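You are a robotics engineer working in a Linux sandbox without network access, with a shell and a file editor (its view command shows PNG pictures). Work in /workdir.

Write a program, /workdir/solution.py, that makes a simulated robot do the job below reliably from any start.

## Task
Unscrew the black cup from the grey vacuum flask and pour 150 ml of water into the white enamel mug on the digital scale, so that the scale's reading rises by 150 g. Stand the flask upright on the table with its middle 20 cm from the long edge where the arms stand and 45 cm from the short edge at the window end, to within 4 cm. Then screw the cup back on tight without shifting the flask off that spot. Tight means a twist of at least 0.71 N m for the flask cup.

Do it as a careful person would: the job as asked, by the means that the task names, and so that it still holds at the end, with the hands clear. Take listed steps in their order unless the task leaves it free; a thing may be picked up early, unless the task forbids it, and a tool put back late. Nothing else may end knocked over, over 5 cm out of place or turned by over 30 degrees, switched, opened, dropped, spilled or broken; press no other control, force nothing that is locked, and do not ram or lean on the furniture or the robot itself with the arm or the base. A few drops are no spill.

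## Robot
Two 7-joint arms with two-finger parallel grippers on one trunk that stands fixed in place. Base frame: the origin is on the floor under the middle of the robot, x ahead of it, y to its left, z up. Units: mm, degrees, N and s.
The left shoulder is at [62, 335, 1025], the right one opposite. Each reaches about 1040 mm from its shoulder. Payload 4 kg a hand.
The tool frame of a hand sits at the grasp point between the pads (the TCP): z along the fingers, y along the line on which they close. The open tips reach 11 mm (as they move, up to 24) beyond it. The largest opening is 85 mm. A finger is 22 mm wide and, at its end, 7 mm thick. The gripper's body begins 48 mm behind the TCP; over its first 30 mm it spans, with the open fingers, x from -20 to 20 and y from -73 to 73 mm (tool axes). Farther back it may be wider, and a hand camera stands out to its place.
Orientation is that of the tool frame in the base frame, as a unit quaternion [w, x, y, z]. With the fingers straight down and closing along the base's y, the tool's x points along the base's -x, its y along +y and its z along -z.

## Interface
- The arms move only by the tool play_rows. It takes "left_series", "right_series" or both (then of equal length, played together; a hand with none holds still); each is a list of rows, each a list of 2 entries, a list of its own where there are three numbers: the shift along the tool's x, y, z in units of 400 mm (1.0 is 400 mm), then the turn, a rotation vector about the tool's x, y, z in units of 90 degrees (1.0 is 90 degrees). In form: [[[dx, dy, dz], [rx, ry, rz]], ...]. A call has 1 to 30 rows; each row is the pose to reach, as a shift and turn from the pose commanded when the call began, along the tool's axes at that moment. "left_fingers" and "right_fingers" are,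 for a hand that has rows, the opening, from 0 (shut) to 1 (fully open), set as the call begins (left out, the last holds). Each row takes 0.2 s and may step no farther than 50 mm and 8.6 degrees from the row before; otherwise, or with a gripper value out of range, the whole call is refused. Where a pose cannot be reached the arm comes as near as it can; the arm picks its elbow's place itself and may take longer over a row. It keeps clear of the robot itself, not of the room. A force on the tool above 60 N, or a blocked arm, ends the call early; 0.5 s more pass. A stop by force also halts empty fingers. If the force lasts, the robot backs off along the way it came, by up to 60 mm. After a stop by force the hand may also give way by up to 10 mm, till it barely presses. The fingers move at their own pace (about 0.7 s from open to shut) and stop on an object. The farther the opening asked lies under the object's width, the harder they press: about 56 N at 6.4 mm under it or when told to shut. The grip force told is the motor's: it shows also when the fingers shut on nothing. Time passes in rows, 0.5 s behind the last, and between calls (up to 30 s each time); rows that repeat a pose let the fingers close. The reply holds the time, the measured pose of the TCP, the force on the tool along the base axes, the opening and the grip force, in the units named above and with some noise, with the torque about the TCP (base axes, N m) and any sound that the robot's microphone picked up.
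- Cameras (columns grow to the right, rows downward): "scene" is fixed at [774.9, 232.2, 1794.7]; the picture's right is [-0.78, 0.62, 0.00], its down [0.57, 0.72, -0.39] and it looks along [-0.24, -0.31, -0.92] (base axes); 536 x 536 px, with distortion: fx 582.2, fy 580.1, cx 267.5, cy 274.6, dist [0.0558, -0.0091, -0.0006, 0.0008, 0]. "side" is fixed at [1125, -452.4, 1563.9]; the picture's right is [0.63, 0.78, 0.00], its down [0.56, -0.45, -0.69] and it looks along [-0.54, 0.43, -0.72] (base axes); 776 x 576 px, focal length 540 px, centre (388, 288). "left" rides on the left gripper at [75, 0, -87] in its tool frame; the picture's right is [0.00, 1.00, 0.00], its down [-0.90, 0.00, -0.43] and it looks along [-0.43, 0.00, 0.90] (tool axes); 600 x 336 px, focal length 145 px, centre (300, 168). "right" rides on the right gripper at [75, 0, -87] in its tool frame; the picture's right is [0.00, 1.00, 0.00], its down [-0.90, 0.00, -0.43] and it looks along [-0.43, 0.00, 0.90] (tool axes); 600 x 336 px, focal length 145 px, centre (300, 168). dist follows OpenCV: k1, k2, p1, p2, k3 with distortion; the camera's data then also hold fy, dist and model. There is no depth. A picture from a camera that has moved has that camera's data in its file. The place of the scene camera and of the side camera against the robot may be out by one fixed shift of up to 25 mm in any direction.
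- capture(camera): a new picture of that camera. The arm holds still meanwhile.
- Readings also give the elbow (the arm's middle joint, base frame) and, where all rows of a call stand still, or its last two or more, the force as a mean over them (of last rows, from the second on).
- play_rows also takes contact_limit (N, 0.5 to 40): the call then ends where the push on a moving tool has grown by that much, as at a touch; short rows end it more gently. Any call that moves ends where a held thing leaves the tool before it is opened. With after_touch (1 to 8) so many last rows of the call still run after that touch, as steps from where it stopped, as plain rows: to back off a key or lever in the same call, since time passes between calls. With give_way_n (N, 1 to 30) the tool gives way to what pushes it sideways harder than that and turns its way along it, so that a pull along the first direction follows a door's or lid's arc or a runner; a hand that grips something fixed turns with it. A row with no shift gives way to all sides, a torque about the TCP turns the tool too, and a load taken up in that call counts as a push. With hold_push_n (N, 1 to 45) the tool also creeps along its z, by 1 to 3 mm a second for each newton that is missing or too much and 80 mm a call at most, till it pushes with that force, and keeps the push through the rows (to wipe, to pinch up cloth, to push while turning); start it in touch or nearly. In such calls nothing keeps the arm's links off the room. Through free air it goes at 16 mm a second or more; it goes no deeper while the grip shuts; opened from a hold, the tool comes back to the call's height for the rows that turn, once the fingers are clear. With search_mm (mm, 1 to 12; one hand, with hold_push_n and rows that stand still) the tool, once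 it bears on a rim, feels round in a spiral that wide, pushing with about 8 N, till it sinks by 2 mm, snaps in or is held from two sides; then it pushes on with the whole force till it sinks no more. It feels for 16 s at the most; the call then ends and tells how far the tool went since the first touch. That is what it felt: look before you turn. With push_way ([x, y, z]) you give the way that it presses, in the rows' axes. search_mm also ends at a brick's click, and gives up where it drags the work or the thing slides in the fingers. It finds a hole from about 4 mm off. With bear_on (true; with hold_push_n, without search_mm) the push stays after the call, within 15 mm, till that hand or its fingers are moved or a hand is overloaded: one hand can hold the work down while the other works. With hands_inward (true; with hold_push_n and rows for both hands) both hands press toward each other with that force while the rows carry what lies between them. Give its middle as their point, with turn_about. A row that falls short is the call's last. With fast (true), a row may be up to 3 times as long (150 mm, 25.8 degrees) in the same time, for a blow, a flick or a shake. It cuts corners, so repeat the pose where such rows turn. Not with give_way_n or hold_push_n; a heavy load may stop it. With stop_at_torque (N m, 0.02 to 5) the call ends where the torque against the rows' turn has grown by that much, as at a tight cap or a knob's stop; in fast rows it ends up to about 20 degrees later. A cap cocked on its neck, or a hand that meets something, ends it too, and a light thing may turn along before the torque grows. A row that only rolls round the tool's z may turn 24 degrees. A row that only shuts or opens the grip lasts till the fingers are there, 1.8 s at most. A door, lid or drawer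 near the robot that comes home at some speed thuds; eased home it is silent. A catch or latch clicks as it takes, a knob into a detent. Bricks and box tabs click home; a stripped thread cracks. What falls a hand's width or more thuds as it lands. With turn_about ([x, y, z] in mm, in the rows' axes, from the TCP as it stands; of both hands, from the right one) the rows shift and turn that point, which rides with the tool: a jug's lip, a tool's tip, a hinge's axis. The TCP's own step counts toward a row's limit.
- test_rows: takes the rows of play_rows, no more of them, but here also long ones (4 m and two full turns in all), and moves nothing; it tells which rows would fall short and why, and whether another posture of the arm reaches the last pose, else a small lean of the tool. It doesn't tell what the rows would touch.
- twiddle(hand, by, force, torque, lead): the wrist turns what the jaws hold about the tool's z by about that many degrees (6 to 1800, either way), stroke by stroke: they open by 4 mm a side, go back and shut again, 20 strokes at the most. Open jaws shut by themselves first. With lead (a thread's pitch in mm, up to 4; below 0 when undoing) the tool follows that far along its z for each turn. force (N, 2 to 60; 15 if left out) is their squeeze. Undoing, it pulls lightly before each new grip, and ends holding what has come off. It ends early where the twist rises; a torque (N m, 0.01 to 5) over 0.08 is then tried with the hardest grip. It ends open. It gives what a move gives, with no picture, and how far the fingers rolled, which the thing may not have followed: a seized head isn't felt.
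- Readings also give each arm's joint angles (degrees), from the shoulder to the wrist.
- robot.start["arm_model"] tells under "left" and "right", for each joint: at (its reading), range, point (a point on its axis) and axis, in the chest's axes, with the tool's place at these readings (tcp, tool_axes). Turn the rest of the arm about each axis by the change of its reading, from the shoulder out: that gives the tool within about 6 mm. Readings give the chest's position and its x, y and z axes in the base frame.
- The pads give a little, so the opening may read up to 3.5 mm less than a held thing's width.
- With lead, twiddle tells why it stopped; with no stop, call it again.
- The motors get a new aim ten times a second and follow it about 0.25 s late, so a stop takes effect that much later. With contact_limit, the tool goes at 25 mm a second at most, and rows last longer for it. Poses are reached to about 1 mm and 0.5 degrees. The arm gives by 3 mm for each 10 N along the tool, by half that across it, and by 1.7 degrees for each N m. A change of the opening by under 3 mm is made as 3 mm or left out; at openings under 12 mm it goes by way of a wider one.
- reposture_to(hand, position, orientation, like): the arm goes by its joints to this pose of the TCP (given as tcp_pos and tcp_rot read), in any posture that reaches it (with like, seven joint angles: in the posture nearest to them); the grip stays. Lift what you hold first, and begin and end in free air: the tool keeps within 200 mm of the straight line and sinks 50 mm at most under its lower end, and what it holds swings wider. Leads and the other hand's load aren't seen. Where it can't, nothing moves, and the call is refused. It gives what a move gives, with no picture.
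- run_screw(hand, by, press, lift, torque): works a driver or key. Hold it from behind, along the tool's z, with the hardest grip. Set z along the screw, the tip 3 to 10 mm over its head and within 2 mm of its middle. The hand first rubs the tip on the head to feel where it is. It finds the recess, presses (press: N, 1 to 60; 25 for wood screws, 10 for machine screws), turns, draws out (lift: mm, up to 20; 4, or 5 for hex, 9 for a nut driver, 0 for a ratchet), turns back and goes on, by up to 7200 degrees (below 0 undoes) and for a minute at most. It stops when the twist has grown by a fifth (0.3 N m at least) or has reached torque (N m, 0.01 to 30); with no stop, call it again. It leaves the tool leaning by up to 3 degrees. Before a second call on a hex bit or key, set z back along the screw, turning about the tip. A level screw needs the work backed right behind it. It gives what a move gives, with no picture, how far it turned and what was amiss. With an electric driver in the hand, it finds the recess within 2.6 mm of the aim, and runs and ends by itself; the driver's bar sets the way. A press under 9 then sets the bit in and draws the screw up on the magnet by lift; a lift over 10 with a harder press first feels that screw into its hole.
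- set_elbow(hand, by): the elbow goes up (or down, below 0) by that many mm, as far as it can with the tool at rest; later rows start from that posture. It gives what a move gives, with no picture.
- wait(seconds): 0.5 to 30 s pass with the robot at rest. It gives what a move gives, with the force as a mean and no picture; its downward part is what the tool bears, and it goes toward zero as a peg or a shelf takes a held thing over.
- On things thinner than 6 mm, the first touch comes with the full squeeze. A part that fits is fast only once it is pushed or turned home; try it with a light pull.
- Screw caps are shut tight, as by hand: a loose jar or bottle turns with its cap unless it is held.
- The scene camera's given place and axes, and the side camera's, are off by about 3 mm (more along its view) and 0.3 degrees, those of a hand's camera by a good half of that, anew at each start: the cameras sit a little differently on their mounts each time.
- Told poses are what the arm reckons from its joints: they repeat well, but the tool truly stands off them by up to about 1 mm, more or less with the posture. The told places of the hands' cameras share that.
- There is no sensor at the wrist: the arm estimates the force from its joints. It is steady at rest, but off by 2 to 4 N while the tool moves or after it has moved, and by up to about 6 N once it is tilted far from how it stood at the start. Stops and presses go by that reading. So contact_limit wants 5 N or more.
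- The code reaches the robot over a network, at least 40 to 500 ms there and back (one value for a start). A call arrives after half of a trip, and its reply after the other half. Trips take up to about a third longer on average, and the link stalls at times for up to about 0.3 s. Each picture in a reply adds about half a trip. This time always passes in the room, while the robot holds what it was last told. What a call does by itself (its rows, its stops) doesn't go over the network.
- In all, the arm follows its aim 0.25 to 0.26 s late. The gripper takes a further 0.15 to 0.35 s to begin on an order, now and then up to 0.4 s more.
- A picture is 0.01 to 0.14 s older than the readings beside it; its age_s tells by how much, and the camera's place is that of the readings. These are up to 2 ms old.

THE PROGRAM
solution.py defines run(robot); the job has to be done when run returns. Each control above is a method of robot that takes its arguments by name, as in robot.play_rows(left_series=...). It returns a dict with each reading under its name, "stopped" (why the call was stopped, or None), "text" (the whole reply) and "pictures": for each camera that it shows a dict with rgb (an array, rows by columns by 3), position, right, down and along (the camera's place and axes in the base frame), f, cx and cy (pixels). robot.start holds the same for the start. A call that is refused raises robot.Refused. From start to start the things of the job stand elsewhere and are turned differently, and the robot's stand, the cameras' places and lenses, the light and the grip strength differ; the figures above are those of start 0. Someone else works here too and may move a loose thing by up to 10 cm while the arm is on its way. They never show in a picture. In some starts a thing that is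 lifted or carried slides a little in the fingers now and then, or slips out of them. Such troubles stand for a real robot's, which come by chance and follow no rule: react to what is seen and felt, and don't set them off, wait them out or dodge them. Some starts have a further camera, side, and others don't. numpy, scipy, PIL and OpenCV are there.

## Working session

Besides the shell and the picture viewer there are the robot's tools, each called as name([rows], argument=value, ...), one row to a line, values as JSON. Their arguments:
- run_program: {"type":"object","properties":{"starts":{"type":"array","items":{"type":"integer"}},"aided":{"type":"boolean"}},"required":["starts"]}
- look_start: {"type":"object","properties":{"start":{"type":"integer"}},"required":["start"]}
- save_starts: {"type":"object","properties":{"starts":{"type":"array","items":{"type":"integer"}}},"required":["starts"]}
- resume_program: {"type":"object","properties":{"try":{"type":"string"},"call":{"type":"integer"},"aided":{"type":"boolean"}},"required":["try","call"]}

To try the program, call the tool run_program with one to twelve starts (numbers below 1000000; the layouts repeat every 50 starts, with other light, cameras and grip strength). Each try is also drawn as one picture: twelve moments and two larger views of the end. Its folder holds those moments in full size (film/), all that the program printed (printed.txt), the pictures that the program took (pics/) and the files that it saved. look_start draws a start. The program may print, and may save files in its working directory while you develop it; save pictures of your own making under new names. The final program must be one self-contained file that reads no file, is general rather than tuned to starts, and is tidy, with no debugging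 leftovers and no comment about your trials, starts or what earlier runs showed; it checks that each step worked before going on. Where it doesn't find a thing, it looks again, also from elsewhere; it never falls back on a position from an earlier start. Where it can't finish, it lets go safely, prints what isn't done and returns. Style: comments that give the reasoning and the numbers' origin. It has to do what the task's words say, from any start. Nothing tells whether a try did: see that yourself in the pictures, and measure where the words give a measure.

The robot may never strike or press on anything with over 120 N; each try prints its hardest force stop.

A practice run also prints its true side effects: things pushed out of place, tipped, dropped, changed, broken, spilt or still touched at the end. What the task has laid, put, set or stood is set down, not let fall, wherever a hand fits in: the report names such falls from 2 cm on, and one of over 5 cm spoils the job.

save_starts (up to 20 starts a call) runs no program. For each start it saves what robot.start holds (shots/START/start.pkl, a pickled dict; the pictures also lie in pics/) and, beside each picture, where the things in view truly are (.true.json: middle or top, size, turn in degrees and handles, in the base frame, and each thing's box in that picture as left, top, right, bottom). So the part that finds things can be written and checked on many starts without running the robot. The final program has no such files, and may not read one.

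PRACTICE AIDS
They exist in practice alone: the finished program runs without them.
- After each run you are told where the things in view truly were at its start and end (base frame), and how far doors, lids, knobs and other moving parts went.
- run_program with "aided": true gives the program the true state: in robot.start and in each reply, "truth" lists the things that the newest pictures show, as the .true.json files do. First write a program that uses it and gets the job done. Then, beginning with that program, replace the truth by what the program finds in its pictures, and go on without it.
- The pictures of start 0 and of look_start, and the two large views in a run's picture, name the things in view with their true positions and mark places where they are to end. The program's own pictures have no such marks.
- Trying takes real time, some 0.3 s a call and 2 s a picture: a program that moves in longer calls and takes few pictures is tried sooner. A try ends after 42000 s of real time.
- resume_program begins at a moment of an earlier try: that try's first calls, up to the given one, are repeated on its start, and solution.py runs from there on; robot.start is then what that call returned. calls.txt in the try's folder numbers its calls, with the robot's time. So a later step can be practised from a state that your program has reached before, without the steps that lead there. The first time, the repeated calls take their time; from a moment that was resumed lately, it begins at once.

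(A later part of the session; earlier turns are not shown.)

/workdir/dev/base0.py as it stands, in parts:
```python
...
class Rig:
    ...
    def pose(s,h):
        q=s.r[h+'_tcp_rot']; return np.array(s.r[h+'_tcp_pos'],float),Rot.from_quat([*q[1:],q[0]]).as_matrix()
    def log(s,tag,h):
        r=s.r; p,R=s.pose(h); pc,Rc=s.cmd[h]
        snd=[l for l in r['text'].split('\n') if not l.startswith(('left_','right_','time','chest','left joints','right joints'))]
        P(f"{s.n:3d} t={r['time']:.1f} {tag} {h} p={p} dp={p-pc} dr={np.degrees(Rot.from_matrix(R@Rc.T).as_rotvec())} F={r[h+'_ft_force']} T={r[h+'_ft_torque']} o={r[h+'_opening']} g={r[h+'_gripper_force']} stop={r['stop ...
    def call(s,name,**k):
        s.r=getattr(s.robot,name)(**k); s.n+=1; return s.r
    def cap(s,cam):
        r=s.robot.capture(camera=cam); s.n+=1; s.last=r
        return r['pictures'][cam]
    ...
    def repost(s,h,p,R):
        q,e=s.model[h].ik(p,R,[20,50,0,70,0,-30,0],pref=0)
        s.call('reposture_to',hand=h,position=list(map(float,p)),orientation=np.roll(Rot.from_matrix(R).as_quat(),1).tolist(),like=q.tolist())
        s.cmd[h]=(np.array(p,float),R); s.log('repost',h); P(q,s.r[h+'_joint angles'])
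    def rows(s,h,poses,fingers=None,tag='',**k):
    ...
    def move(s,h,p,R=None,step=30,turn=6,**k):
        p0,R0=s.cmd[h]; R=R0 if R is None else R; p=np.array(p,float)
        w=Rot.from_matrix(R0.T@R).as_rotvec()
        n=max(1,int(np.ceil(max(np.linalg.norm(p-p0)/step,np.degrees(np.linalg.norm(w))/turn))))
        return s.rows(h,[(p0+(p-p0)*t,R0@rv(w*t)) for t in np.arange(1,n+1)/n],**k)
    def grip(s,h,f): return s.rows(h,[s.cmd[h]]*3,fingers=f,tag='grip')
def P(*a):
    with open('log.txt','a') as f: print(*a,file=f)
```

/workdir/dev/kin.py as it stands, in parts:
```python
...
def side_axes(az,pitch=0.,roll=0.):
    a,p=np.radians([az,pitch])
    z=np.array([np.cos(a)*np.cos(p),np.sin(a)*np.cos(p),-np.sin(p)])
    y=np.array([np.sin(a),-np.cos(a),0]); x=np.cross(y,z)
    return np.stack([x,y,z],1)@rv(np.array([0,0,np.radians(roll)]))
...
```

```bash
cd /workdir; grep  "left p\|right p" runs/005_start0/printed.txt | sed -n '11p;15,53p' | sed 's/stop=None.*//; s/  */ /g' | cut -c1-150
```

```text
 16 t=41.1 repost left p=[ 725.9 27.7 1068. ] dp=[-0.24 -0.23 -0.05] dr=[-0.13 -0.28 0.05] F=[-2.6, -0.5, 2.7] T=[0.38, 0.11, 0.23] o=85.2 g=0.2 
 20 t=50.9 turn left p=[799.7 -99.7 984.6] dp=[-0.3 0.3 1.93] dr=[ 0.07 -0.02 -0.09] F=[-3.5, 0.4, 1.5] T=[0.48, 0.25, -0.24] o=72.8 g=55.2 
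 21 t=52.1 pull left p=[800. -99.1 984.8] dp=[ 0. 0.9 -3.2] dr=[ 0.07 -0.02 -0.09] F=[-1.8, -1.1, -4.5] T=[0.21, -0.37, 0.14] o=72.8 g=54.9 
 21 t=52.1 right p=[ 799.6 -100. 868.8] dp=[-0.4 0. -1.2] dr=[-0.13 0.12 0.08] F=[-0.8, -4.6, 2.8] T=[-0.68, 0.24, -0.13] o=73.6 g=55.3 
 23 t=53.1 left p=[800.2 -99.3 984.8] dp=[0.2 0.7 2.13] dr=[ 0.24 -0.02 -0.1 ] F=[-3.9, 2.7, 1.5] T=[-0.18, 0.2, -0.31] o=72.8 g=54.5 
 24 t=55.4 grip left p=[799.9 -99.3 984.7] dp=[-0.1 0.7 2.03] dr=[ 0.15 -0.02 -0.18] F=[-0.9, -1.3, 1.3] T=[0.07, 0.17, -0.04] o=85.2 g=0.0 
 25 t=58.5 back left p=[ 799. -101.9 983.1] dp=[-1. -1.9 0.43] dr=[ 0. 0.12 -0.04] F=[-3.3, -0.9, 1.3] T=[0.15, 0.0, 0.35] o=85.2 g=0.1 
 26 t=60.4 grip left p=[ 799.8 -100. 982.9] dp=[-0.2 0. 0.23] dr=[-0.11 -0.11 0.13] F=[-3.0, -1.3, 1.1] T=[0.17, -0.13, 0.19] o=73.2 g=55.5 
 27 t=64.1 turn left p=[800.5 -99.5 984.6] dp=[0.5 0.5 1.26] dr=[ 0.16 -0.18 -0.01] F=[-3.8, 0.6, 4.3] T=[0.23, 0.27, 0.17] o=73.2 g=55.6 
 28 t=65.3 pull left p=[ 800.9 -100. 984.7] dp=[ 0.9 0. -3.97] dr=[ 0.32 -0.02 -0.03] F=[-2.5, 1.5, -3.4] T=[-0.08, -0.1, -0.2] o=73.2 g=55.7 
 28 t=65.3 right p=[ 799.6 -100.5 868.8] dp=[-0.4 -0.5 -1.2] dr=[ 0.02 0.18 -0.08] F=[0.1, -3.5, 4.0] T=[-0.43, 0.18, -0.04] o=73.6 g=54.8 
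 29 t=66.1 left p=[ 800.6 -100.2 984.8] dp=[ 0.6 -0.2 1.46] dr=[ 0.32 -0.1 -0.03] F=[-3.5, 1.4, 1.4] T=[0.53, 0.13, 0.13] o=73.2 g=55.0 
 30 t=68.5 grip left p=[ 799.9 -100.4 982.9] dp=[-0.1 -0.4 -0.44] dr=[-0.16 0.23 0.01] F=[-2.2, -1.0, 0.0] T=[0.02, -0.07, 0.0] o=84.8 g=0.2 
 31 t=72.2 back left p=[800.4 -99.7 982.6] dp=[ 0.4 0.3 -0.74] dr=[-0. -0.07 0.02] F=[-3.6, -0.4, 2.2] T=[0.32, 0.11, 0.26] o=84.8 g=0.1 
 32 t=74.0 grip left p=[ 800.2 -100. 982.9] dp=[ 0.2 0. -0.44] dr=[-0.03 0.05 -0.08] F=[-4.7, 0.0, 2.0] T=[0.32, 0.22, 0.24] o=71.6 g=56.0 
 33 t=77.0 turn left p=[800.1 -99.1 984.4] dp=[0.1 0.9 0.39] dr=[ 0.25 -0.18 0.06] F=[-4.0, 0.9, 5.2] T=[-0.03, 0.15, -0.04] o=71.6 g=55.6 
 34 t=78.2 pull left p=[800.6 -98.8 984.4] dp=[ 0.6 1.2 -4.94] dr=[ 0.18 -0.1 0.15] F=[-4.1, -0.8, -3.8] T=[0.0, 0.24, 0.13] o=71.6 g=55.0 
 34 t=78.2 right p=[799.6 -99.9 868.6] dp=[-0.4 0.1 -1.4] dr=[-0.13 0.12 0.08] F=[1.7, -1.6, 3.0] T=[-0.32, -0.12, -0.17] o=73.6 g=54.9 
 35 t=79.0 left p=[800.6 -99.3 984.4] dp=[0.6 0.7 0.39] dr=[ 0.18 -0.1 0.15] F=[-2.5, -1.0, -3.9] T=[0.46, -0.23, 0.07] o=71.6 g=55.1 
 36 t=81.4 grip left p=[ 799.6 -100.3 983.7] dp=[-0.4 -0.3 -0.31] dr=[-0.16 0.14 0.01] F=[-2.5, 0.6, 0.9] T=[0.05, 0.06, -0.21] o=85.2 g=0.0 
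 37 t=84.5 back left p=[ 800.1 -100.3 984.5] dp=[ 0.1 -0.3 0.49] dr=[0.08 0.07 0.03] F=[-2.7, 0.2, 1.1] T=[0.15, -0.08, 0.33] o=85.2 g=0.0 
 38 t=86.3 grip left p=[800.1 -99.8 984.2] dp=[0.1 0.2 0.19] dr=[ 0.07 0.08 -0.11] F=[-4.0, 0.7, 1.4] T=[0.14, -0.11, 0.21] o=73.2 g=55.4 
 39 t=89.3 turn left p=[800.1 -99.6 985.9] dp=[0.1 0.4 1.22] dr=[ 0.25 -0.02 0.06] F=[-1.9, 0.3, 4.6] T=[-0.12, 0.07, 0.06] o=73.2 g=55.1 
 40 t=90.5 pull left p=[800.4 -99.2 986.6] dp=[ 0.4 0.8 -3.41] dr=[ 0.25 -0.18 0.06] F=[-2.6, 0.6, -4.6] T=[-0.24, -0.04, -0.37] o=73.2 g=55.0 
 40 t=90.5 right p=[799.9 -99.8 869.6] dp=[-0.1 0.2 -0.4] dr=[-0.08 -0.03 0.08] F=[1.2, -4.5, 3.4] T=[-0.3, 0.07, 0.27] o=73.6 g=54.5 
 42 t=91.5 left p=[800.6 -99.7 985.6] dp=[0.6 0.3 0.92] dr=[ 0.16 -0.02 -0.01] F=[-1.5, -0.4, -0.9] T=[0.08, -0.06, -0.05] o=73.2 g=55.4 
 43 t=93.2 grip left p=[ 799.9 -100.4 984.7] dp=[-0.1 -0.4 0.02] dr=[ 0.16 -0.02 -0.01] F=[-1.8, -1.6, 0.1] T=[0.11, -0.11, 0.13] o=85.2 g=0.1 
 44 t=96.2 back left p=[ 800. -100.4 985.3] dp=[ 0. -0.4 0.62] dr=[-0.05 -0.14 0.06] F=[-4.4, -0.1, 1.8] T=[0.14, 0.01, 0.41] o=85.2 g=0.0 
 45 t=98.8 grip left p=[ 799.9 -100.1 984.9] dp=[-0.1 -0.1 0.22] dr=[-0.08 -0.02 -0.04] F=[-4.7, 0.7, 1.9] T=[0.24, 0.04, 0.28] o=73.2 g=55.6 
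 46 t=101.7 turn left p=[800.2 -99.5 986.3] dp=[0.2 0.5 0.95] dr=[ 0.22 -0.02 -0.26] F=[-0.1, -0.2, 3.6] T=[0.1, -0.21, 0.09] o=73.2 g=55.4 
 47 t=102.9 pull left p=[800.1 -99.5 987.2] dp=[ 0.1 0.5 -3.48] dr=[ 0.26 -0.18 0.22] F=[-0.8, 0.8, -3.7] T=[-0.12, 0.29, -0.29] o=73.2 g=55.5 
 47 t=102.9 right p=[ 799.9 -100. 869.5] dp=[-0.1 0. -0.5] dr=[-0.1 0.05 0.1 ] F=[-0.8, -3.0, 3.4] T=[-0.25, 0.02, -0.09] o=73.6 g=55.0 
 48 t=103.7 left p=[ 800.6 -100. 986.4] dp=[0.6 0. 1.05] dr=[ 0.18 -0.1 0.15] F=[-3.0, 1.0, -1.6] T=[0.27, 0.25, -0.21] o=73.2 g=55.6 
 49 t=105.8 grip left p=[800.7 -99.8 985.4] dp=[0.7 0.2 0.05] dr=[ 0.18 -0.1 0.15] F=[-2.0, -1.8, 1.3] T=[0.09, 0.26, 0.13] o=85.2 g=0.1 
 50 t=108.9 back left p=[ 800. -100.5 986. ] dp=[ 0. -0.5 0.65] dr=[-0.22 -0.13 0.03] F=[-3.5, -0.4, 1.7] T=[0.3, -0.01, 0.45] o=85.2 g=0.0 
 51 t=110.6 grip left p=[ 800. -100.1 985.6] dp=[ 0. -0.1 0.25] dr=[-0.19 -0.04 -0.15] F=[-4.7, 0.0, 2.0] T=[0.23, 0.01, 0.58] o=71.6 g=54.7 
 52 t=113.5 turn left p=[800.1 -99.5 987.2] dp=[0.1 0.5 1.18] dr=[ 0.09 -0.02 0.07] F=[-0.7, 0.2, 2.2] T=[0.03, 0.05, -0.16] o=71.6 g=55.3 
 53 t=114.7 pull left p=[800. -99.8 991.1] dp=[ 0. 0.2 -0.25] dr=[-0. -0.02 -0. ] F=[-1.8, 0.3, 0.4] T=[0.04, 0.14, -0.04] o=71.6 g=55.6 
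 53 t=114.7 right p=[799.5 -99.9 868.8] dp=[-0.5 0.1 -1.2] dr=[-0.1 0.05 0.1 ] F=[-1.0, -2.9, 1.9] T=[-0.47, -0.18, 0.05] o=73.6 g=54.4 
 54 t=115.9 pull2 left p=[ 800.1 -100.2 997.5] dp=[ 0.1 -0.2 0.15] dr=[-0. -0.02 -0. ] F=[-2.3, -0.9, -2.2] T=[0.07, -0.38, -0.02] o=71.6 g=55.8 
```

```bash
cd /workdir/dev
sed -i 's/stop={r\[.stopped.\]} {list(r.get(.pictures.,{}))} {snd}/{snd or str()}/; s/\[s.cmd\[h\]\]\*3/[s.cmd[h]]/' base0.py
cat > e5.py <<'E'
import json
def pour_pose(M,th,az=5,s=-6,grip=120):
    R=side_axes(az,0,-th); t=np.radians(th); d=np.array([-np.sin(np.radians(az)),np.cos(np.radians(az)),0])
    zl=max(750+25+253*np.cos(t)+9*np.sin(t),848+12+max(0,70/np.tan(max(t,1.0))))
    back=s+max(0,60-th)/60*150
    lip=np.r_[M,zl]-back*d
    return lip-(253-grip)*R[:,0]+29*R[:,1],R
def run(robot):
    g=Rig(robot); K={t['name']:t for t in robot.start['truth']}; t0=time.time()
    def see(cam,tag):
        g.cap(cam); T={t['name']:t for t in g.last['truth'] if t['name'] in('vacuum flask','flask cup','enamel mug','digital scale')}; K.update(T)
        with open('meta.jsonl','a') as f: f.write(json.dumps(dict(cam=cam,tag=tag,truth=T,**{k:g.r[k] for k in g.r if k.endswith(('tcp_pos','tcp_rot','opening'))}))+'\n')
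        P('   SEE',tag,f'wall {time.time()-t0:.0f}',*[f"{n[-5:]} {t['centre']} y{t['yaw']:.0f} t{t['tilt']};" for n,t in T.items() if 'flask' in n])
    xy=lambda n:np.array(K[n]['centre'][:2])
    C=np.array(K['work table front']['top'][:2])+[-160,-500]
    g.repost('right',[520,-400,1120],side_axes(10,55)); g.repost('left',[520,150,1120],side_axes(-20,55))
    see('right','survey'); see('left','survey')
    R=side_axes(45,0)
    for back,up in ((170,80),(75,0),(35,0),(0,0)):
        for k in range(3):
            F=xy('vacuum flask'); p=np.r_[F,870]
            g.move('right',p-back*R[:,2]+up*Z,R,step=30 if back>50 else 15,tag=f'pre{back}'); see('right',f'pre{back}')
            if np.linalg.norm(xy('vacuum flask')-F)<3: break
            P('MOVED',back,xy('vacuum flask')-F)
            if back<100: g.move('right',p-200*R[:,2]); g.move('right',np.r_[xy('vacuum flask'),870]-130*R[:,2])
    g.grip('right',0); see('right','gripped')
    def stand(W):
        g.move('right',np.r_[W,895],R,step=15,tag='carry'); see('right','carried')
        g.move('right',np.r_[W,864],step=4,tag='down'); see('right','down')
        g.grip('right',1); see('right','stood'); g.move('right',np.r_[xy('vacuum flask'),870]); g.grip('right',0); see('right','gripped')
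    g.move('right',p+25*Z,step=8,tag='lift'); see('right','lifted'); stand(C+[130,420])
    c=np.r_[xy('vacuum flask'),982]; L=side_axes(-60,10)
    g.move('left',c-150*L[:,2]+60*Z,L,tag='far'); see('left','cup150')
    g.move('left',c-70*L[:,2],tag='pre'); see('left','cup70')
    g.move('left',c,step=15,tag='in'); see('left','cup0')
    for i in range(12):
        g.grip('left',0)
        if i==0: g.log('   ','right')
        g.move('left',c+1.5*Z,side_axes(0,10),turn=6,tag='turn'); c=c+.67*Z
        if i==0: g.log('   ','right'); see('right','turned')
        if i>=3:
            d0=g.pose('left')[0][2]-g.pose('right')[0][2]
            g.move('left',c+7*Z,step=3,tag='pull'); d1=g.pose('left')[0][2]-g.pose('right')[0][2]; P('   STROKE',i,d1-d0)
            if d1-d0>3.5: break
            g.move('left',c)
        g.grip('left',1); g.move('left',c,L,turn=8,tag='back')
    else: return
    see('left','free'); see('right','free')
    g.move('left',c+75*Z,step=8,tag='up'); see('left','off')
    M=xy('enamel mug'); D=np.r_[C+[114,620],768]
    g.move('left',D+[-40,110,290],side_axes(-40,10),tag='aside')
    g.move('left',D+[-40,110,130],side_axes(-40,25),tag='mugview'); see('left','mugview')
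    L=side_axes(-65,52); g.move('left',D+[-36,77,170]-L@[75,0,-87],L,tag='read'); see('left','read')
    g.move('right',g.cmd['right'][0]+25*Z,step=8,tag='lift'); see('right','lifted')
    g.move('right',*pour_pose(M,0),step=15,turn=5,tag='carry')
    g.rows('right',[pour_pose(M,t) for t in range(4,49,4)],tag='tilt'); see('right','tilted'); see('left','read')
    g.call('wait',seconds=10); see('right','tilted')
    g.rows('right',[pour_pose(M,t) for t in range(44,-1,-4)],tag='untilt')
    stand(C+[200,450])
    g.move('left',D+[-40,110,130],side_axes(-40,25)); g.move('left',D+[-40,110,290],side_axes(-40,10),tag='aside'); see('left','aside')
    c=np.r_[xy('vacuum flask'),986]; L=side_axes(0,10)
    g.move('left',c+75*Z,L,tag='over'); see('left','over')
    off=np.array(K['flask cup']['centre'])-g.pose('left')[0]; P('   OFF',off)
    if np.linalg.norm(off)>25: return
    if np.linalg.norm(off)<1.5: off*=0
    for dz in (40,15,-5):
        g.move('left',c+dz*Z-off,step=4,tag=f'seat{dz}'); see('right',f'seat{dz}')
    g.log('   ','right')
    for i in range(14):
        if i: g.grip('left',0); g.log('   ','right')
        T0=g.r['right_ft_torque'][2]
        r=g.move('left',c-4*Z,side_axes(-60,10),turn=6,tag='turn',stop_at_torque=.6); g.log('   ','right'); see('right','screw'); c=c-.67*Z
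        done=False
        while T0-g.r['right_ft_torque'][2]>.4 or r['stopped']:
            p,Rl=g.cmd['left']; az=np.degrees(np.arctan2(Rl[1,2],Rl[0,2]))
            if T0-g.r['right_ft_torque'][2]>1.2: done=True; break
            if az<-60: break
            g.move('left',p,side_axes(az-4,10),tag='more'); g.log('   ','right'); see('right','screw')
        g.grip('left',1)
        if done: break
        g.move('left',np.r_[c[:2],K['flask cup']['centre'][2]],L,turn=8,tag='back')
    p,Rl=g.cmd['left']; g.move('left',p-130*Rl[:,2]+20*Z); see('right','tight'); see('left','tight')
    g.grip('right',1); g.move('right',g.cmd['right'][0]-130*R[:,2]); see('right','end')
E
cat kin.py base0.py e5.py > ../solution.py
```

```text
(no output)
```

run_program(starts=[1,2,3,4,6,7,9,12,14,17,22,23], aided=true)

```text
start 1: the program ran to its end; ended at 236 s after 150 calls; force stops 0; side effects: none; picture: runs/008_start1/film.png
truly, at the start (base frame, mm): vacuum flask middle [732.0, -201.0, 876.0], turned -115.0 degrees; enamel mug middle [918.0, 5.0, 808.0], turned -90.0 degrees; work table front top [860.0, -100.0, 750.0], turned -90.0 degrees
truly, at the end (base frame, mm): vacuum flask middle [901.0, -146.0, 876.0], turned -110.0 degrees; enamel mug middle [918.0, 5.0, 808.0], turned -90.0 degrees; work table front top [860.0, -100.0, 750.0], turned -90.0 degrees; flask cup middle [901.0, -146.0, 982.0], turned -107.0 degrees; marker pen middle [775.0, -420.0, 759.0], turned -70.0 degrees; digital scale tare button middle [814.0, -35.0, 769.0], slid to -0.0 (shut 0.0, open 2.0); rag middle [939.0, -430.0, 751.0], its own corners [[886.0, -357.0, 751.0], [895.0, -506.0, 751.0], [899.0, -508.0, 753.0], [886.0, -360.0, 753.0]], 53% lying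 open; digital scale middle [900.0, 20.0, 759.0], turned -90.0 degrees; pick-up magnet middle [810.0, -530.0, 785.0], turned -90.0 degrees; counting tub middle [1100.0, -300.0, 775.0], turned -87.0 degrees; heaped strip middle [1032.0, 174.0, 755.0], turned 1.0 degrees; heaped strip middle [1028.0, 185.0, 756.0], turned -38.0 degrees; reject tub middle [1100.0, -485.0, 775.0], turned -94.0 degrees; heaped strip middle [1035.0, 182.0, 751.0], turned -60.0 degrees; heaped strip middle [1031.0, 192.0, 755.0], turned -48.0 degrees; heaped strip middle [1044.0, 189.0, 760.0], turned -53.0 degrees
truly, parts that move: digital scale tare button slides from 0 (shut) to 2 (open) mm: -0 at the start, -0 to -0 on the way, -0 at the end

start 2: the program ran to its end; ended at 315 s after 194 calls; force stops 0; side effects: flask tipped; spilled 247 ml or g; something was spilt; picture: runs/008_start2/film.png
truly, at the start (base frame, mm): vacuum flask middle [814.0, -278.0, 876.0], turned 41.0 degrees; enamel mug middle [868.0, 5.0, 808.0], turned -90.0 degrees; work table front top [810.0, -100.0, 750.0], turned -90.0 degrees; digital scale tare button middle [764.0, -35.0, 769.0], slid to -0.0 (shut 0.0, open 2.0)
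truly, at the end (base frame, mm): vacuum flask middle [1031.0, -183.0, 787.0], turned -43.0 degrees; enamel mug middle [862.0, 35.0, 808.0], turned -99.0 degrees; work table front top [810.0, -100.0, 750.0], turned -90.0 degrees; digital scale tare button middle [764.0, -35.0, 769.0], slid to -0.0 (shut 0.0, open 2.0); flask cup middle [969.0, -120.0, 783.0], turned 56.0 degrees; digital scale middle [850.0, 20.0, 759.0], turned -90.0 degrees; marker pen middle [725.0, -420.0, 759.0], turned -70.0 degrees; rag middle [889.0, -430.0, 751.0], its own corners [[836.0, -357.0, 751.0], [845.0, -506.0, 751.0], [849.0, -509.0, 753.0], [836.0, -360.0, 753.0]], 53% lying open; pick-up magnet middle [760.0, -530.0, 785.0], turned -90.0 degrees; heaped strip middle [982.0, 173.0, 755.0], turned 1.0 degrees; heaped strip middle [978.0, 185.0, 756.0], turned -38.0 degrees; heaped strip middle [985.0, 182.0, 751.0], turned -60.0 degrees; heaped strip middle [990.0, 184.0, 753.0], turned -38.0 degrees; heaped strip middle [981.0, 192.0, 755.0], turned -48.0 degrees; heaped strip middle [994.0, 189.0, 760.0], turned -53.0 degrees; counting tub middle [1075.0, -322.0, 775.0], turned -95.0 degrees
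truly, parts that move: digital scale tare button slides from 0 (shut) to 2 (open) mm: -0 at the start, -0 to -0 on the way, -0 at the end

start 3: the program ran to its end; ended at 366 s after 178 calls; force stops 0; side effects: flask tipped; flask is still touched; picture: runs/008_start3/film.png
truly, at the start (base frame, mm): vacuum flask middle [713.0, -160.0, 876.0], turned 133.0 degrees; enamel mug middle [868.0, 55.0, 808.0], turned -90.0 degrees; work table front top [810.0, -50.0, 750.0], turned -90.0 degrees; flask cup middle [713.0, -160.0, 982.0], turned 133.0 degrees
truly, at the end (base frame, mm): vacuum flask middle [730.0, -206.0, 859.0], turned 170.0 degrees; enamel mug middle [868.0, 55.0, 808.0], turned -90.0 degrees; work table front top [810.0, -50.0, 750.0], turned -90.0 degrees; marker pen middle [725.0, -370.0, 759.0], turned -70.0 degrees; rag middle [889.0, -380.0, 751.0], its own corners [[836.0, -307.0, 751.0], [845.0, -456.0, 751.0], [849.0, -459.0, 753.0], [836.0, -310.0, 753.0]], 53% lying open; pick-up magnet middle [760.0, -480.0, 785.0], turned -90.0 degrees; digital scale tare button middle [764.0, 15.0, 769.0], slid to -0.0 (shut 0.0, open 2.0); flask cup middle [703.0, 28.0, 783.0], turned -117.0 degrees; counting tub middle [1050.0, -250.0, 775.0], turned -87.0 degrees; digital scale middle [850.0, 70.0, 759.0], turned -90.0 degrees; reject tub middle [1050.0, -435.0, 775.0], turned -94.0 degrees
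truly, parts that move: digital scale tare button slides from 0 (shut) to 2 (open) mm: -0 at the start, -0 to -0 on the way, -0 at the end

start 4: the program ran to its end; ended at 366 s after 191 calls; force stops 0; side effects: none; picture: runs/008_start4/film.png
truly, at the start (base frame, mm): vacuum flask middle [788.0, -190.0, 876.0], turned 10.0 degrees; enamel mug middle [918.0, 5.0, 808.0], turned -90.0 degrees; work table front top [860.0, -100.0, 750.0], turned -90.0 degrees
truly, at the end (base frame, mm): vacuum flask middle [897.0, -155.0, 876.0], turned -36.0 degrees; enamel mug middle [918.0, 5.0, 808.0], turned -90.0 degrees; work table front top [860.0, -100.0, 750.0], turned -90.0 degrees; flask cup middle [897.0, -155.0, 982.0], turned 33.0 degrees; marker pen middle [775.0, -420.0, 759.0], turned -70.0 degrees; digital scale tare button middle [814.0, -35.0, 769.0], slid to -0.0 (shut 0.0, open 2.0); rag middle [939.0, -430.0, 751.0], its own corners [[886.0, -357.0, 751.0], [895.0, -506.0, 751.0], [899.0, -509.0, 753.0], [886.0, -360.0, 753.0]], 53% lying open; digital scale middle [900.0, 20.0, 759.0], turned -90.0 degrees; pick-up magnet middle [810.0, -530.0, 785.0], turned -90.0 degrees; counting tub middle [1100.0, -300.0, 775.0], turned -87.0 degrees; reject tub middle [1100.0, -485.0, 775.0], turned -94.0 degrees
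truly, parts that move: digital scale tare button slides from 0 (shut) to 2 (open) mm: -0 at the start, -0 to -0 on the way, -0 at the end

start 6: the program ran to its end; ended at 238 s after 142 calls; force stops 0; side effects: none; picture: runs/008_start6/film.png
truly, at the start (base frame, mm): vacuum flask middle [739.0, -291.0, 876.0], turned 95.0 degrees; enamel mug middle [918.0, 5.0, 808.0], turned -90.0 degrees; work table front top [860.0, -100.0, 750.0], turned -90.0 degrees; flask cup middle [739.0, -291.0, 982.0], turned 95.0 degrees
truly, at the end (base frame, mm): vacuum flask middle [902.0, -150.0, 876.0], turned 88.0 degrees; enamel mug middle [918.0, 5.0, 808.0], turned -90.0 degrees; work table front top [860.0, -100.0, 750.0], turned -90.0 degrees; flask cup middle [902.0, -150.0, 982.0], turned 95.0 degrees; marker pen middle [775.0, -420.0, 759.0], turned -70.0 degrees; digital scale tare button middle [814.0, -35.0, 769.0], slid to -0.0 (shut 0.0, open 2.0); rag middle [939.0, -430.0, 751.0], its own corners [[886.0, -357.0, 751.0], [895.0, -506.0, 751.0], [899.0, -509.0, 753.0], [886.0, -360.0, 753.0]], 53% lying open; digital scale middle [900.0, 20.0, 759.0], turned -90.0 degrees; pick-up magnet middle [810.0, -530.0, 785.0], turned -90.0 degrees; counting tub middle [1100.0, -300.0, 775.0], turned -87.0 degrees; reject tub middle [1100.0, -485.0, 775.0], turned -94.0 degrees
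truly, parts that move: digital scale tare button slides from 0 (shut) to 2 (open) mm: -0 at the start, -0 to -0 on the way, -0 at the end

start 7: the program ran to its end; ended at 273 s after 159 calls; force stops 0; side effects: none; picture: runs/008_start7/film.png
truly, at the start (base frame, mm): vacuum flask middle [909.0, -118.0, 876.0], turned 14.0 degrees; enamel mug middle [868.0, 55.0, 808.0], turned -90.0 degrees; work table front top [810.0, -50.0, 750.0], turned -90.0 degrees
truly, at the end (base frame, mm): vacuum flask middle [848.0, -102.0, 876.0], turned 17.0 degrees; enamel mug middle [868.0, 55.0, 808.0], turned -90.0 degrees; work table front top [810.0, -50.0, 750.0], turned -90.0 degrees; flask cup middle [848.0, -102.0, 982.0], turned 17.0 degrees; marker pen middle [725.0, -370.0, 759.0], turned -70.0 degrees; digital scale tare button middle [764.0, 15.0, 769.0], slid to -0.0 (shut 0.0, open 2.0); rag middle [889.0, -380.0, 751.0], its own corners [[836.0, -307.0, 751.0], [845.0, -456.0, 751.0], [849.0, -459.0, 753.0], [836.0, -310.0, 753.0]], 53% lying open; digital scale middle [850.0, 70.0, 759.0], turned -90.0 degrees; pick-up magnet middle [760.0, -480.0, 785.0], turned -90.0 degrees; counting tub middle [1050.0, -250.0, 775.0], turned -87.0 degrees; reject tub middle [1050.0, -435.0, 775.0], turned -94.0 degrees
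truly, parts that move: digital scale tare button slides from 0 (shut) to 2 (open) mm: -0 at the start, -0 to -0 on the way, -0 at the end

start 9: the program ran to its end; ended at 320 s after 256 calls; force stops 0; side effects: flask tipped; flask is still touched; pressed on table with the arm or base; picture: runs/008_start9/film.png
truly, at the start (base frame, mm): vacuum flask middle [889.0, -236.0, 876.0], turned 91.0 degrees; enamel mug middle [868.0, 5.0, 808.0], turned -90.0 degrees; work table front top [810.0, -100.0, 750.0], turned -90.0 degrees
truly, at the end (base frame, mm): vacuum flask middle [752.0, -262.0, 855.0], turned 105.0 degrees; enamel mug middle [868.0, 5.0, 808.0], turned -90.0 degrees; work table front top [810.0, -100.0, 750.0], turned -90.0 degrees; marker pen middle [725.0, -420.0, 759.0], turned -70.0 degrees; flask cup middle [676.0, -156.0, 783.0], turned 50.0 degrees; rag middle [889.0, -430.0, 751.0], its own corners [[836.0, -357.0, 751.0], [845.0, -506.0, 751.0], [849.0, -509.0, 753.0], [836.0, -360.0, 753.0]], 53% lying open; pick-up magnet middle [760.0, -530.0, 785.0], turned -90.0 degrees; digital scale tare button middle [764.0, -35.0, 769.0], slid to -0.0 (shut 0.0, open 2.0); counting tub middle [1050.0, -300.0, 775.0], turned -87.0 degrees; digital scale middle [850.0, 20.0, 759.0], turned -90.0 degrees; reject tub middle [1050.0, -485.0, 775.0], turned -94.0 degrees
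truly, parts that move: digital scale tare button slides from 0 (shut) to 2 (open) mm: -0 at the start, -0 to -0 on the way, -0 at the end

start 12: the program ran to its end; ended at 283 s after 176 calls; force stops 0; side effects: none; picture: runs/008_start12/film.png
truly, at the start (base frame, mm): vacuum flask middle [980.0, -124.0, 876.0], turned 6.0 degrees; enamel mug middle [918.0, 55.0, 808.0], turned -90.0 degrees; work table front top [860.0, -50.0, 750.0], turned -90.0 degrees
truly, at the end (base frame, mm): vacuum flask middle [897.0, -103.0, 876.0], turned -14.0 degrees; enamel mug middle [918.0, 55.0, 808.0], turned -90.0 degrees; work table front top [860.0, -50.0, 750.0], turned -90.0 degrees; flask cup middle [897.0, -103.0, 982.0], turned 44.0 degrees; marker pen middle [775.0, -370.0, 759.0], turned -70.0 degrees; digital scale tare button middle [814.0, 15.0, 769.0], slid to -0.0 (shut 0.0, open 2.0); rag middle [939.0, -380.0, 751.0], its own corners [[886.0, -307.0, 751.0], [895.0, -456.0, 751.0], [899.0, -459.0, 753.0], [886.0, -310.0, 753.0]], 53% lying open; digital scale middle [900.0, 70.0, 759.0], turned -90.0 degrees; pick-up magnet middle [810.0, -480.0, 785.0], turned -90.0 degrees; counting tub middle [1100.0, -250.0, 775.0], turned -87.0 degrees; reject tub middle [1100.0, -435.0, 775.0], turned -94.0 degrees
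truly, parts that move: digital scale tare button slides from 0 (shut) to 2 (open) mm: -0 at the start, -0 to -0 on the way, -0 at the end

start 14: the program ran to its end; ended at 242 s after 143 calls; force stops 0; side effects: none; picture: runs/008_start14/film.png
truly, at the start (base frame, mm): vacuum flask middle [641.0, -88.0, 876.0], turned 60.0 degrees; enamel mug middle [818.0, 55.0, 808.0], turned -90.0 degrees; work table front top [760.0, -50.0, 750.0], turned -90.0 degrees; flask cup middle [641.0, -88.0, 982.0], turned 60.0 degrees
truly, at the end (base frame, mm): vacuum flask middle [800.0, -100.0, 876.0], turned 68.0 degrees; enamel mug middle [818.0, 55.0, 808.0], turned -90.0 degrees; work table front top [760.0, -50.0, 750.0], turned -90.0 degrees; flask cup middle [800.0, -100.0, 982.0], turned 142.0 degrees; marker pen middle [675.0, -370.0, 759.0], turned -70.0 degrees; digital scale tare button middle [714.0, 15.0, 769.0], slid to -0.0 (shut 0.0, open 2.0); rag middle [839.0, -380.0, 751.0], its own corners [[786.0, -307.0, 751.0], [795.0, -456.0, 751.0], [799.0, -459.0, 753.0], [786.0, -310.0, 753.0]], 53% lying open; digital scale middle [800.0, 70.0, 759.0], turned -90.0 degrees; pick-up magnet middle [710.0, -480.0, 785.0], turned -90.0 degrees; counting tub middle [1000.0, -250.0, 775.0], turned -87.0 degrees; reject tub middle [1000.0, -435.0, 775.0], turned -94.0 degrees; spare strip middle [1135.0, -236.0, 755.0], turned -93.0 degrees
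truly, parts that move: digital scale tare button slides from 0 (shut) to 2 (open) mm: -0 at the start, -0 to -0 on the way, -0 at the end

start 17: the program ran to its end; ended at 290 s after 224 calls; force stops 0; side effects: flask tipped; flask is still touched; pressed on table with the arm or base; picture: runs/008_start17/film.png
truly, at the start (base frame, mm): vacuum flask middle [790.0, -77.0, 876.0], turned -144.0 degrees; enamel mug middle [918.0, 105.0, 808.0], turned -90.0 degrees; work table front top [860.0, 0.0, 750.0], turned -90.0 degrees
truly, at the end (base frame, mm): vacuum flask middle [778.0, -166.0, 849.0], turned -131.0 degrees; enamel mug middle [920.0, 107.0, 808.0], turned -93.0 degrees; work table front top [860.0, 0.0, 750.0], turned -90.0 degrees; marker pen middle [775.0, -320.0, 759.0], turned -70.0 degrees; digital scale tare button middle [814.0, 65.0, 769.0], slid to -0.0 (shut 0.0, open 2.0); rag middle [939.0, -330.0, 751.0], its own corners [[886.0, -257.0, 751.0], [895.0, -406.0, 751.0], [899.0, -409.0, 753.0], [886.0, -260.0, 753.0]], 53% lying open; pick-up magnet middle [810.0, -430.0, 785.0], turned -90.0 degrees; digital scale middle [900.0, 120.0, 759.0], turned -90.0 degrees; flask cup middle [742.0, 247.0, 783.0], turned -78.0 degrees; counting tub middle [1100.0, -200.0, 775.0], turned -87.0 degrees; reject tub middle [1100.0, -385.0, 775.0], turned -94.0 degrees; heaped strip middle [1032.0, 273.0, 755.0], turned 1.0 degrees; heaped strip middle [1028.0, 285.0, 756.0], turned -38.0 degrees; heaped strip middle [1035.0, 282.0, 751.0], turned -60.0 degrees; heaped strip middle [1031.0, 292.0, 755.0], turned -48.0 degrees; heaped strip middle [1040.0, 284.0, 753.0], turned -38.0 degrees
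truly, parts that move: digital scale tare button slides from 0 (shut) to 2 (open) mm: -0 at the start, -0 to -0 on the way, -0 at the end

start 22: the program ran to its end; ended at 237 s after 139 calls; force stops 0; side effects: none; picture: runs/008_start22/film.png
truly, at the start (base frame, mm): vacuum flask middle [951.0, -204.0, 876.0], turned -82.0 degrees; enamel mug middle [918.0, 5.0, 808.0], turned -90.0 degrees; work table front top [860.0, -100.0, 750.0], turned -90.0 degrees
truly, at the end (base frame, mm): vacuum flask middle [902.0, -150.0, 876.0], turned -85.0 degrees; enamel mug middle [918.0, 5.0, 808.0], turned -90.0 degrees; work table front top [860.0, -100.0, 750.0], turned -90.0 degrees; flask cup middle [902.0, -150.0, 982.0], turned -21.0 degrees; marker pen middle [775.0, -420.0, 759.0], turned -70.0 degrees; digital scale tare button middle [814.0, -35.0, 769.0], slid to -0.0 (shut 0.0, open 2.0); rag middle [939.0, -430.0, 751.0], its own corners [[886.0, -357.0, 751.0], [895.0, -506.0, 751.0], [899.0, -509.0, 753.0], [886.0, -360.0, 753.0]], 53% lying open; digital scale middle [900.0, 20.0, 759.0], turned -90.0 degrees; pick-up magnet middle [810.0, -530.0, 785.0], turned -90.0 degrees; counting tub middle [1100.0, -300.0, 775.0], turned -87.0 degrees; heaped strip middle [1032.0, 173.0, 755.0], turned 1.0 degrees; reject tub middle [1100.0, -485.0, 775.0], turned -94.0 degrees; heaped strip middle [1028.0, 185.0, 756.0], turned -38.0 degrees; heaped strip middle [1035.0, 182.0, 751.0], turned -60.0 degrees; heaped strip middle [1031.0, 192.0, 755.0], turned -48.0 degrees; heaped strip middle [1040.0, 184.0, 753.0], turned -38.0 degrees
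truly, parts that move: digital scale tare button slides from 0 (shut) to 2 (open) mm: -0 at the start, -0 to -0 on the way, -0 at the end

start 23: the program ran to its end; ended at 330 s after 214 calls; force stops 1, the hardest at 70 N; side effects: flask tipped; spilled 307 ml or g; something was spilt; picture: runs/008_start23/film.png
truly, at the start (base frame, mm): vacuum flask middle [942.0, -77.0, 876.0], turned 99.0 degrees; enamel mug middle [868.0, 55.0, 808.0], turned -90.0 degrees; work table front top [810.0, -50.0, 750.0], turned -90.0 degrees
truly, at the end (base frame, mm): vacuum flask middle [1012.0, -117.0, 787.0], turned -62.0 degrees; enamel mug middle [870.0, 60.0, 808.0], turned -88.0 degrees; work table front top [810.0, -50.0, 750.0], turned -90.0 degrees; flask cup middle [938.0, -52.0, 783.0], turned 8.0 degrees; digital scale middle [850.0, 70.0, 759.0], turned -90.0 degrees; digital scale tare button middle [764.0, 15.0, 769.0], slid to -0.0 (shut 0.0, open 2.0); marker pen middle [725.0, -370.0, 759.0], turned -70.0 degrees; counting tub middle [1050.0, -250.0, 775.0], turned -87.0 degrees; rag middle [889.0, -380.0, 751.0], its own corners [[836.0, -307.0, 751.0], [845.0, -456.0, 751.0], [849.0, -459.0, 753.0], [836.0, -310.0, 753.0]], 53% lying open; heaped strip middle [982.0, 223.0, 755.0], turned 1.0 degrees; pick-up magnet middle [760.0, -480.0, 785.0], turned -90.0 degrees; heaped strip middle [978.0, 235.0, 756.0], turned -38.0 degrees; heaped strip middle [985.0, 232.0, 751.0], turned -60.0 degrees; heaped strip middle [990.0, 234.0, 753.0], turned -38.0 degrees; heaped strip middle [981.0, 242.0, 755.0], turned -48.0 degrees; heaped strip middle [994.0, 239.0, 760.0], turned -53.0 degrees
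truly, parts that move: digital scale tare button slides from 0 (shut) to 2 (open) mm: -0 at the start, -0 to -0 on the way, -0 at the end
```

```bash
cd /workdir; for s in 1 2 3 4 6 7 9 12 14 17 22 23; do echo "$s $(grep SEE runs/008_start$s/log.txt | tail -1 | cut -c1-25) $(grep -h 'MOVED\|STROKE' runs/008_start$s/log.txt | cut -c1-24| tr -s ' \n' ' ' | cut -c1-150)"; done; for s in 2 3 9 17 23; do echo == $s; grep SEE runs/008_start$s/log.txt | sed 's/wall [0-9]* //; s/\.0//g; s/ *SEE//' | sed -n '7,32p' | awk '{k=$0; $1=""; if($0!=p) print k; p=$0}' | head -12; done
```

```text
1    SEE end wall 590 flask  STROKE 3 -0.099999999 STROKE 4 0.0 STROKE 5 0.0999999999 STROKE 6 8.1000000000 
2    SEE end wall 2964 flas  STROKE 3 0.0999999999 STROKE 4 0.0 STROKE 5 0.0 STROKE 6 6.9999999999 
3    SEE end wall 840 flask  STROKE 3 0.0 STROKE 4 0.1000000000 STROKE 5 -1.136868377 STROKE 6 6.1999999999 
4    SEE end wall 679 flask  STROKE 3 0.1000000000 STROKE 4 0.0 STROKE 5 3.3999999999 STROKE 6 4.1999999999 
6    SEE end wall 451 flask  STROKE 3 0.0 STROKE 4 0.0 STROKE 5 5.0 
7    SEE end wall 518 flask  STROKE 3 -0.100000000 STROKE 4 0.2999999999 STROKE 5 0.0999999999 STROKE 6 6.3999999999 
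9    SEE end wall 794 flask  STROKE 3 0.1000000000 STROKE 4 -0.100000000 STROKE 5 0.0 STROKE 6 7.6000000000 
12    SEE end wall 602 flask  STROKE 3 -0.100000000 STROKE 4 0.0 STROKE 5 0.1000000000 STROKE 6 6.2000000000 
14    SEE end wall 442 flask  STROKE 3 0.0999999999 STROKE 4 0.1000000000 STROKE 5 0.1999999999 STROKE 6 6.2000000000 
17    SEE end wall 989 flask  STROKE 3 0.0 STROKE 4 0.2999999999 STROKE 5 0.0 STROKE 6 5.1000000000 
22    SEE end wall 444 flask  STROKE 3 -0.100000000 STROKE 4 -0.100000000 STROKE 5 0.2999999999 STROKE 6 6.9000000000 
23    SEE end wall 2974 flas  STROKE 3 0.3999999999 STROKE 4 -0.200000000 STROKE 5 5.3000000000 
== 2
 gripped flask [814, -278, 877] y42 t0; k cup [814, -278, 982] y42 t0;
 lifted flask [814, -277, 901] y42 t0; k cup [814, -277, 1006] y42 t0;
 carried flask [780, -180, 901] y42 t0; k cup [780, -180, 1006] y42 t0;
 down flask [780, -180, 876] y42 t0; k cup [780, -180, 982] y42 t0;
 gripped flask [780, -180, 877] y42 t0; k cup [780, -179, 982] y42 t0;
 cup150 flask [780, -180, 877] y42 t0; k cup [780, -180, 982] y42 t0;
 turned flask [780, -180, 877] y45 t0; k cup [781, -179, 983] y102 t0;
 free flask [780, -180, 877] y45 t1; k cup [781, -179, 995] y103 t1;
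 off flask [780, -180, 877] y45 t1; k cup [777, -179, 1059] y103 t1;
 mugview flask [780, -180, 877] y45 t1; k cup [721, 134, 896] y63 t14;
 read flask [780, -181, 877] y45 t1; k cup [724, 107, 824] y35 t41;
 lifted flask [779, -180, 902] y45 t1; k cup [724, 107, 824] y35 t41;
== 3
 gripped flask [713, -160, 877] y133 t0; k cup [713, -160, 982] y133 t0;
 lifted flask [713, -160, 901] y133 t0; k cup [713, -160, 1007] y133 t0;
 carried flask [780, -130, 901] y133 t0; k cup [780, -130, 1006] y133 t0;
 down flask [781, -130, 877] y133 t0; k cup [781, -130, 982] y133 t0;
 stood flask [781, -130, 876] y133 t0; k cup [781, -130, 982] y133 t0;
 gripped flask [781, -130, 877] y133 t0; k cup [781, -130, 982] y133 t0;
 cup0 flask [781, -130, 876] y133 t0; k cup [781, -130, 982] y133 t0;
 turned flask [781, -129, 877] y133 t0; k cup [781, -129, 983] y-167 t0;
 free flask [781, -130, 877] y133 t0; k cup [781, -130, 993] y-170 t0;
 off flask [781, -130, 877] y133 t0; k cup [782, -130, 1061] y-170 t0;
 mugview flask [781, -130, 877] y133 t0; k cup [724, 180, 897] y150 t15;
 read flask [781, -130, 877] y133 t0; k cup [725, 152, 823] y129 t42;
== 9
 gripped flask [889, -236, 877] y91 t0; k cup [889, -235, 982] y91 t0;
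 lifted flask [889, -235, 901] y91 t0; k cup [889, -235, 1006] y91 t0;
 carried flask [780, -179, 901] y91 t0; k cup [780, -179, 1007] y91 t0;
 down flask [780, -179, 876] y91 t0; k cup [780, -179, 982] y91 t0;
 gripped flask [780, -179, 877] y92 t0; k cup [780, -178, 982] y92 t0;
 cup150 flask [780, -179, 877] y92 t0; k cup [780, -179, 982] y92 t0;
 cup0 flask [780, -179, 877] y92 t0; k cup [780, -178, 982] y92 t0;
 turned flask [778, -179, 877] y97 t0; k cup [779, -178, 983] y152 t0;
 free flask [777, -179, 877] y97 t0; k cup [776, -179, 995] y154 t2;
 off flask [778, -179, 877] y97 t0; k cup [776, -178, 1063] y154 t2;
 mugview flask [778, -179, 877] y97 t0; k cup [721, 133, 900] y114 t13;
 read flask [778, -180, 877] y97 t0; k cup [724, 104, 828] y83 t40;
== 17
 gripped flask [790, -77, 877] y-144 t0; k cup [790, -77, 982] y-144 t0;
 lifted flask [789, -76, 900] y-144 t0; k cup [790, -76, 1006] y-144 t0;
 carried flask [830, -79, 901] y-144 t0; k cup [830, -79, 1007] y-144 t0;
 down flask [831, -79, 876] y-144 t0; k cup [831, -79, 982] y-144 t0;
 gripped flask [831, -79, 877] y-144 t0; k cup [831, -79, 982] y-144 t0;
 cup0 flask [830, -79, 877] y-143 t0; k cup [830, -79, 982] y-144 t0;
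 turned flask [830, -79, 877] y-134 t0; k cup [831, -80, 983] y-84 t0;
 free flask [830, -80, 877] y-135 t0; k cup [831, -79, 994] y-80 t0;
 off flask [830, -80, 877] y-135 t0; k cup [832, -80, 1063] y-80 t0;
 mugview flask [830, -80, 877] y-135 t0; k cup [774, 229, 897] y-120 t15;
 read flask [830, -80, 877] y-135 t0; k cup [775, 202, 822] y-147 t42;
 lifted flask [831, -79, 883] y-135 t0; k cup [775, 202, 823] y-147 t42;
== 23
 gripped flask [942, -77, 877] y99 t0; k cup [942, -77, 982] y99 t0;
 lifted flask [939, -77, 877] y99 t1; k cup [940, -77, 982] y99 t1;
 carried flask [780, -130, 902] y99 t1; k cup [778, -131, 1007] y99 t1;
 down flask [782, -129, 877] y99 t1; k cup [780, -130, 982] y99 t1;
 stood flask [783, -128, 877] y98 t0; k cup [783, -128, 982] y98 t0;
 gripped flask [783, -127, 877] y99 t0; k cup [783, -127, 982] y99 t0;
 cup150 flask [783, -128, 877] y99 t0; k cup [783, -128, 982] y99 t0;
 cup70 flask [783, -128, 877] y98 t0; k cup [783, -128, 982] y98 t0;
 turned flask [784, -127, 877] y98 t1; k cup [785, -127, 983] y158 t1;
 free flask [784, -127, 877] y97 t0; k cup [786, -126, 994] y98 t3;
 off flask [784, -127, 877] y97 t0; k cup [785, -126, 1062] y98 t2;
 mugview flask [784, -127, 877] y97 t0; k cup [725, 179, 899] y58 t17;
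```

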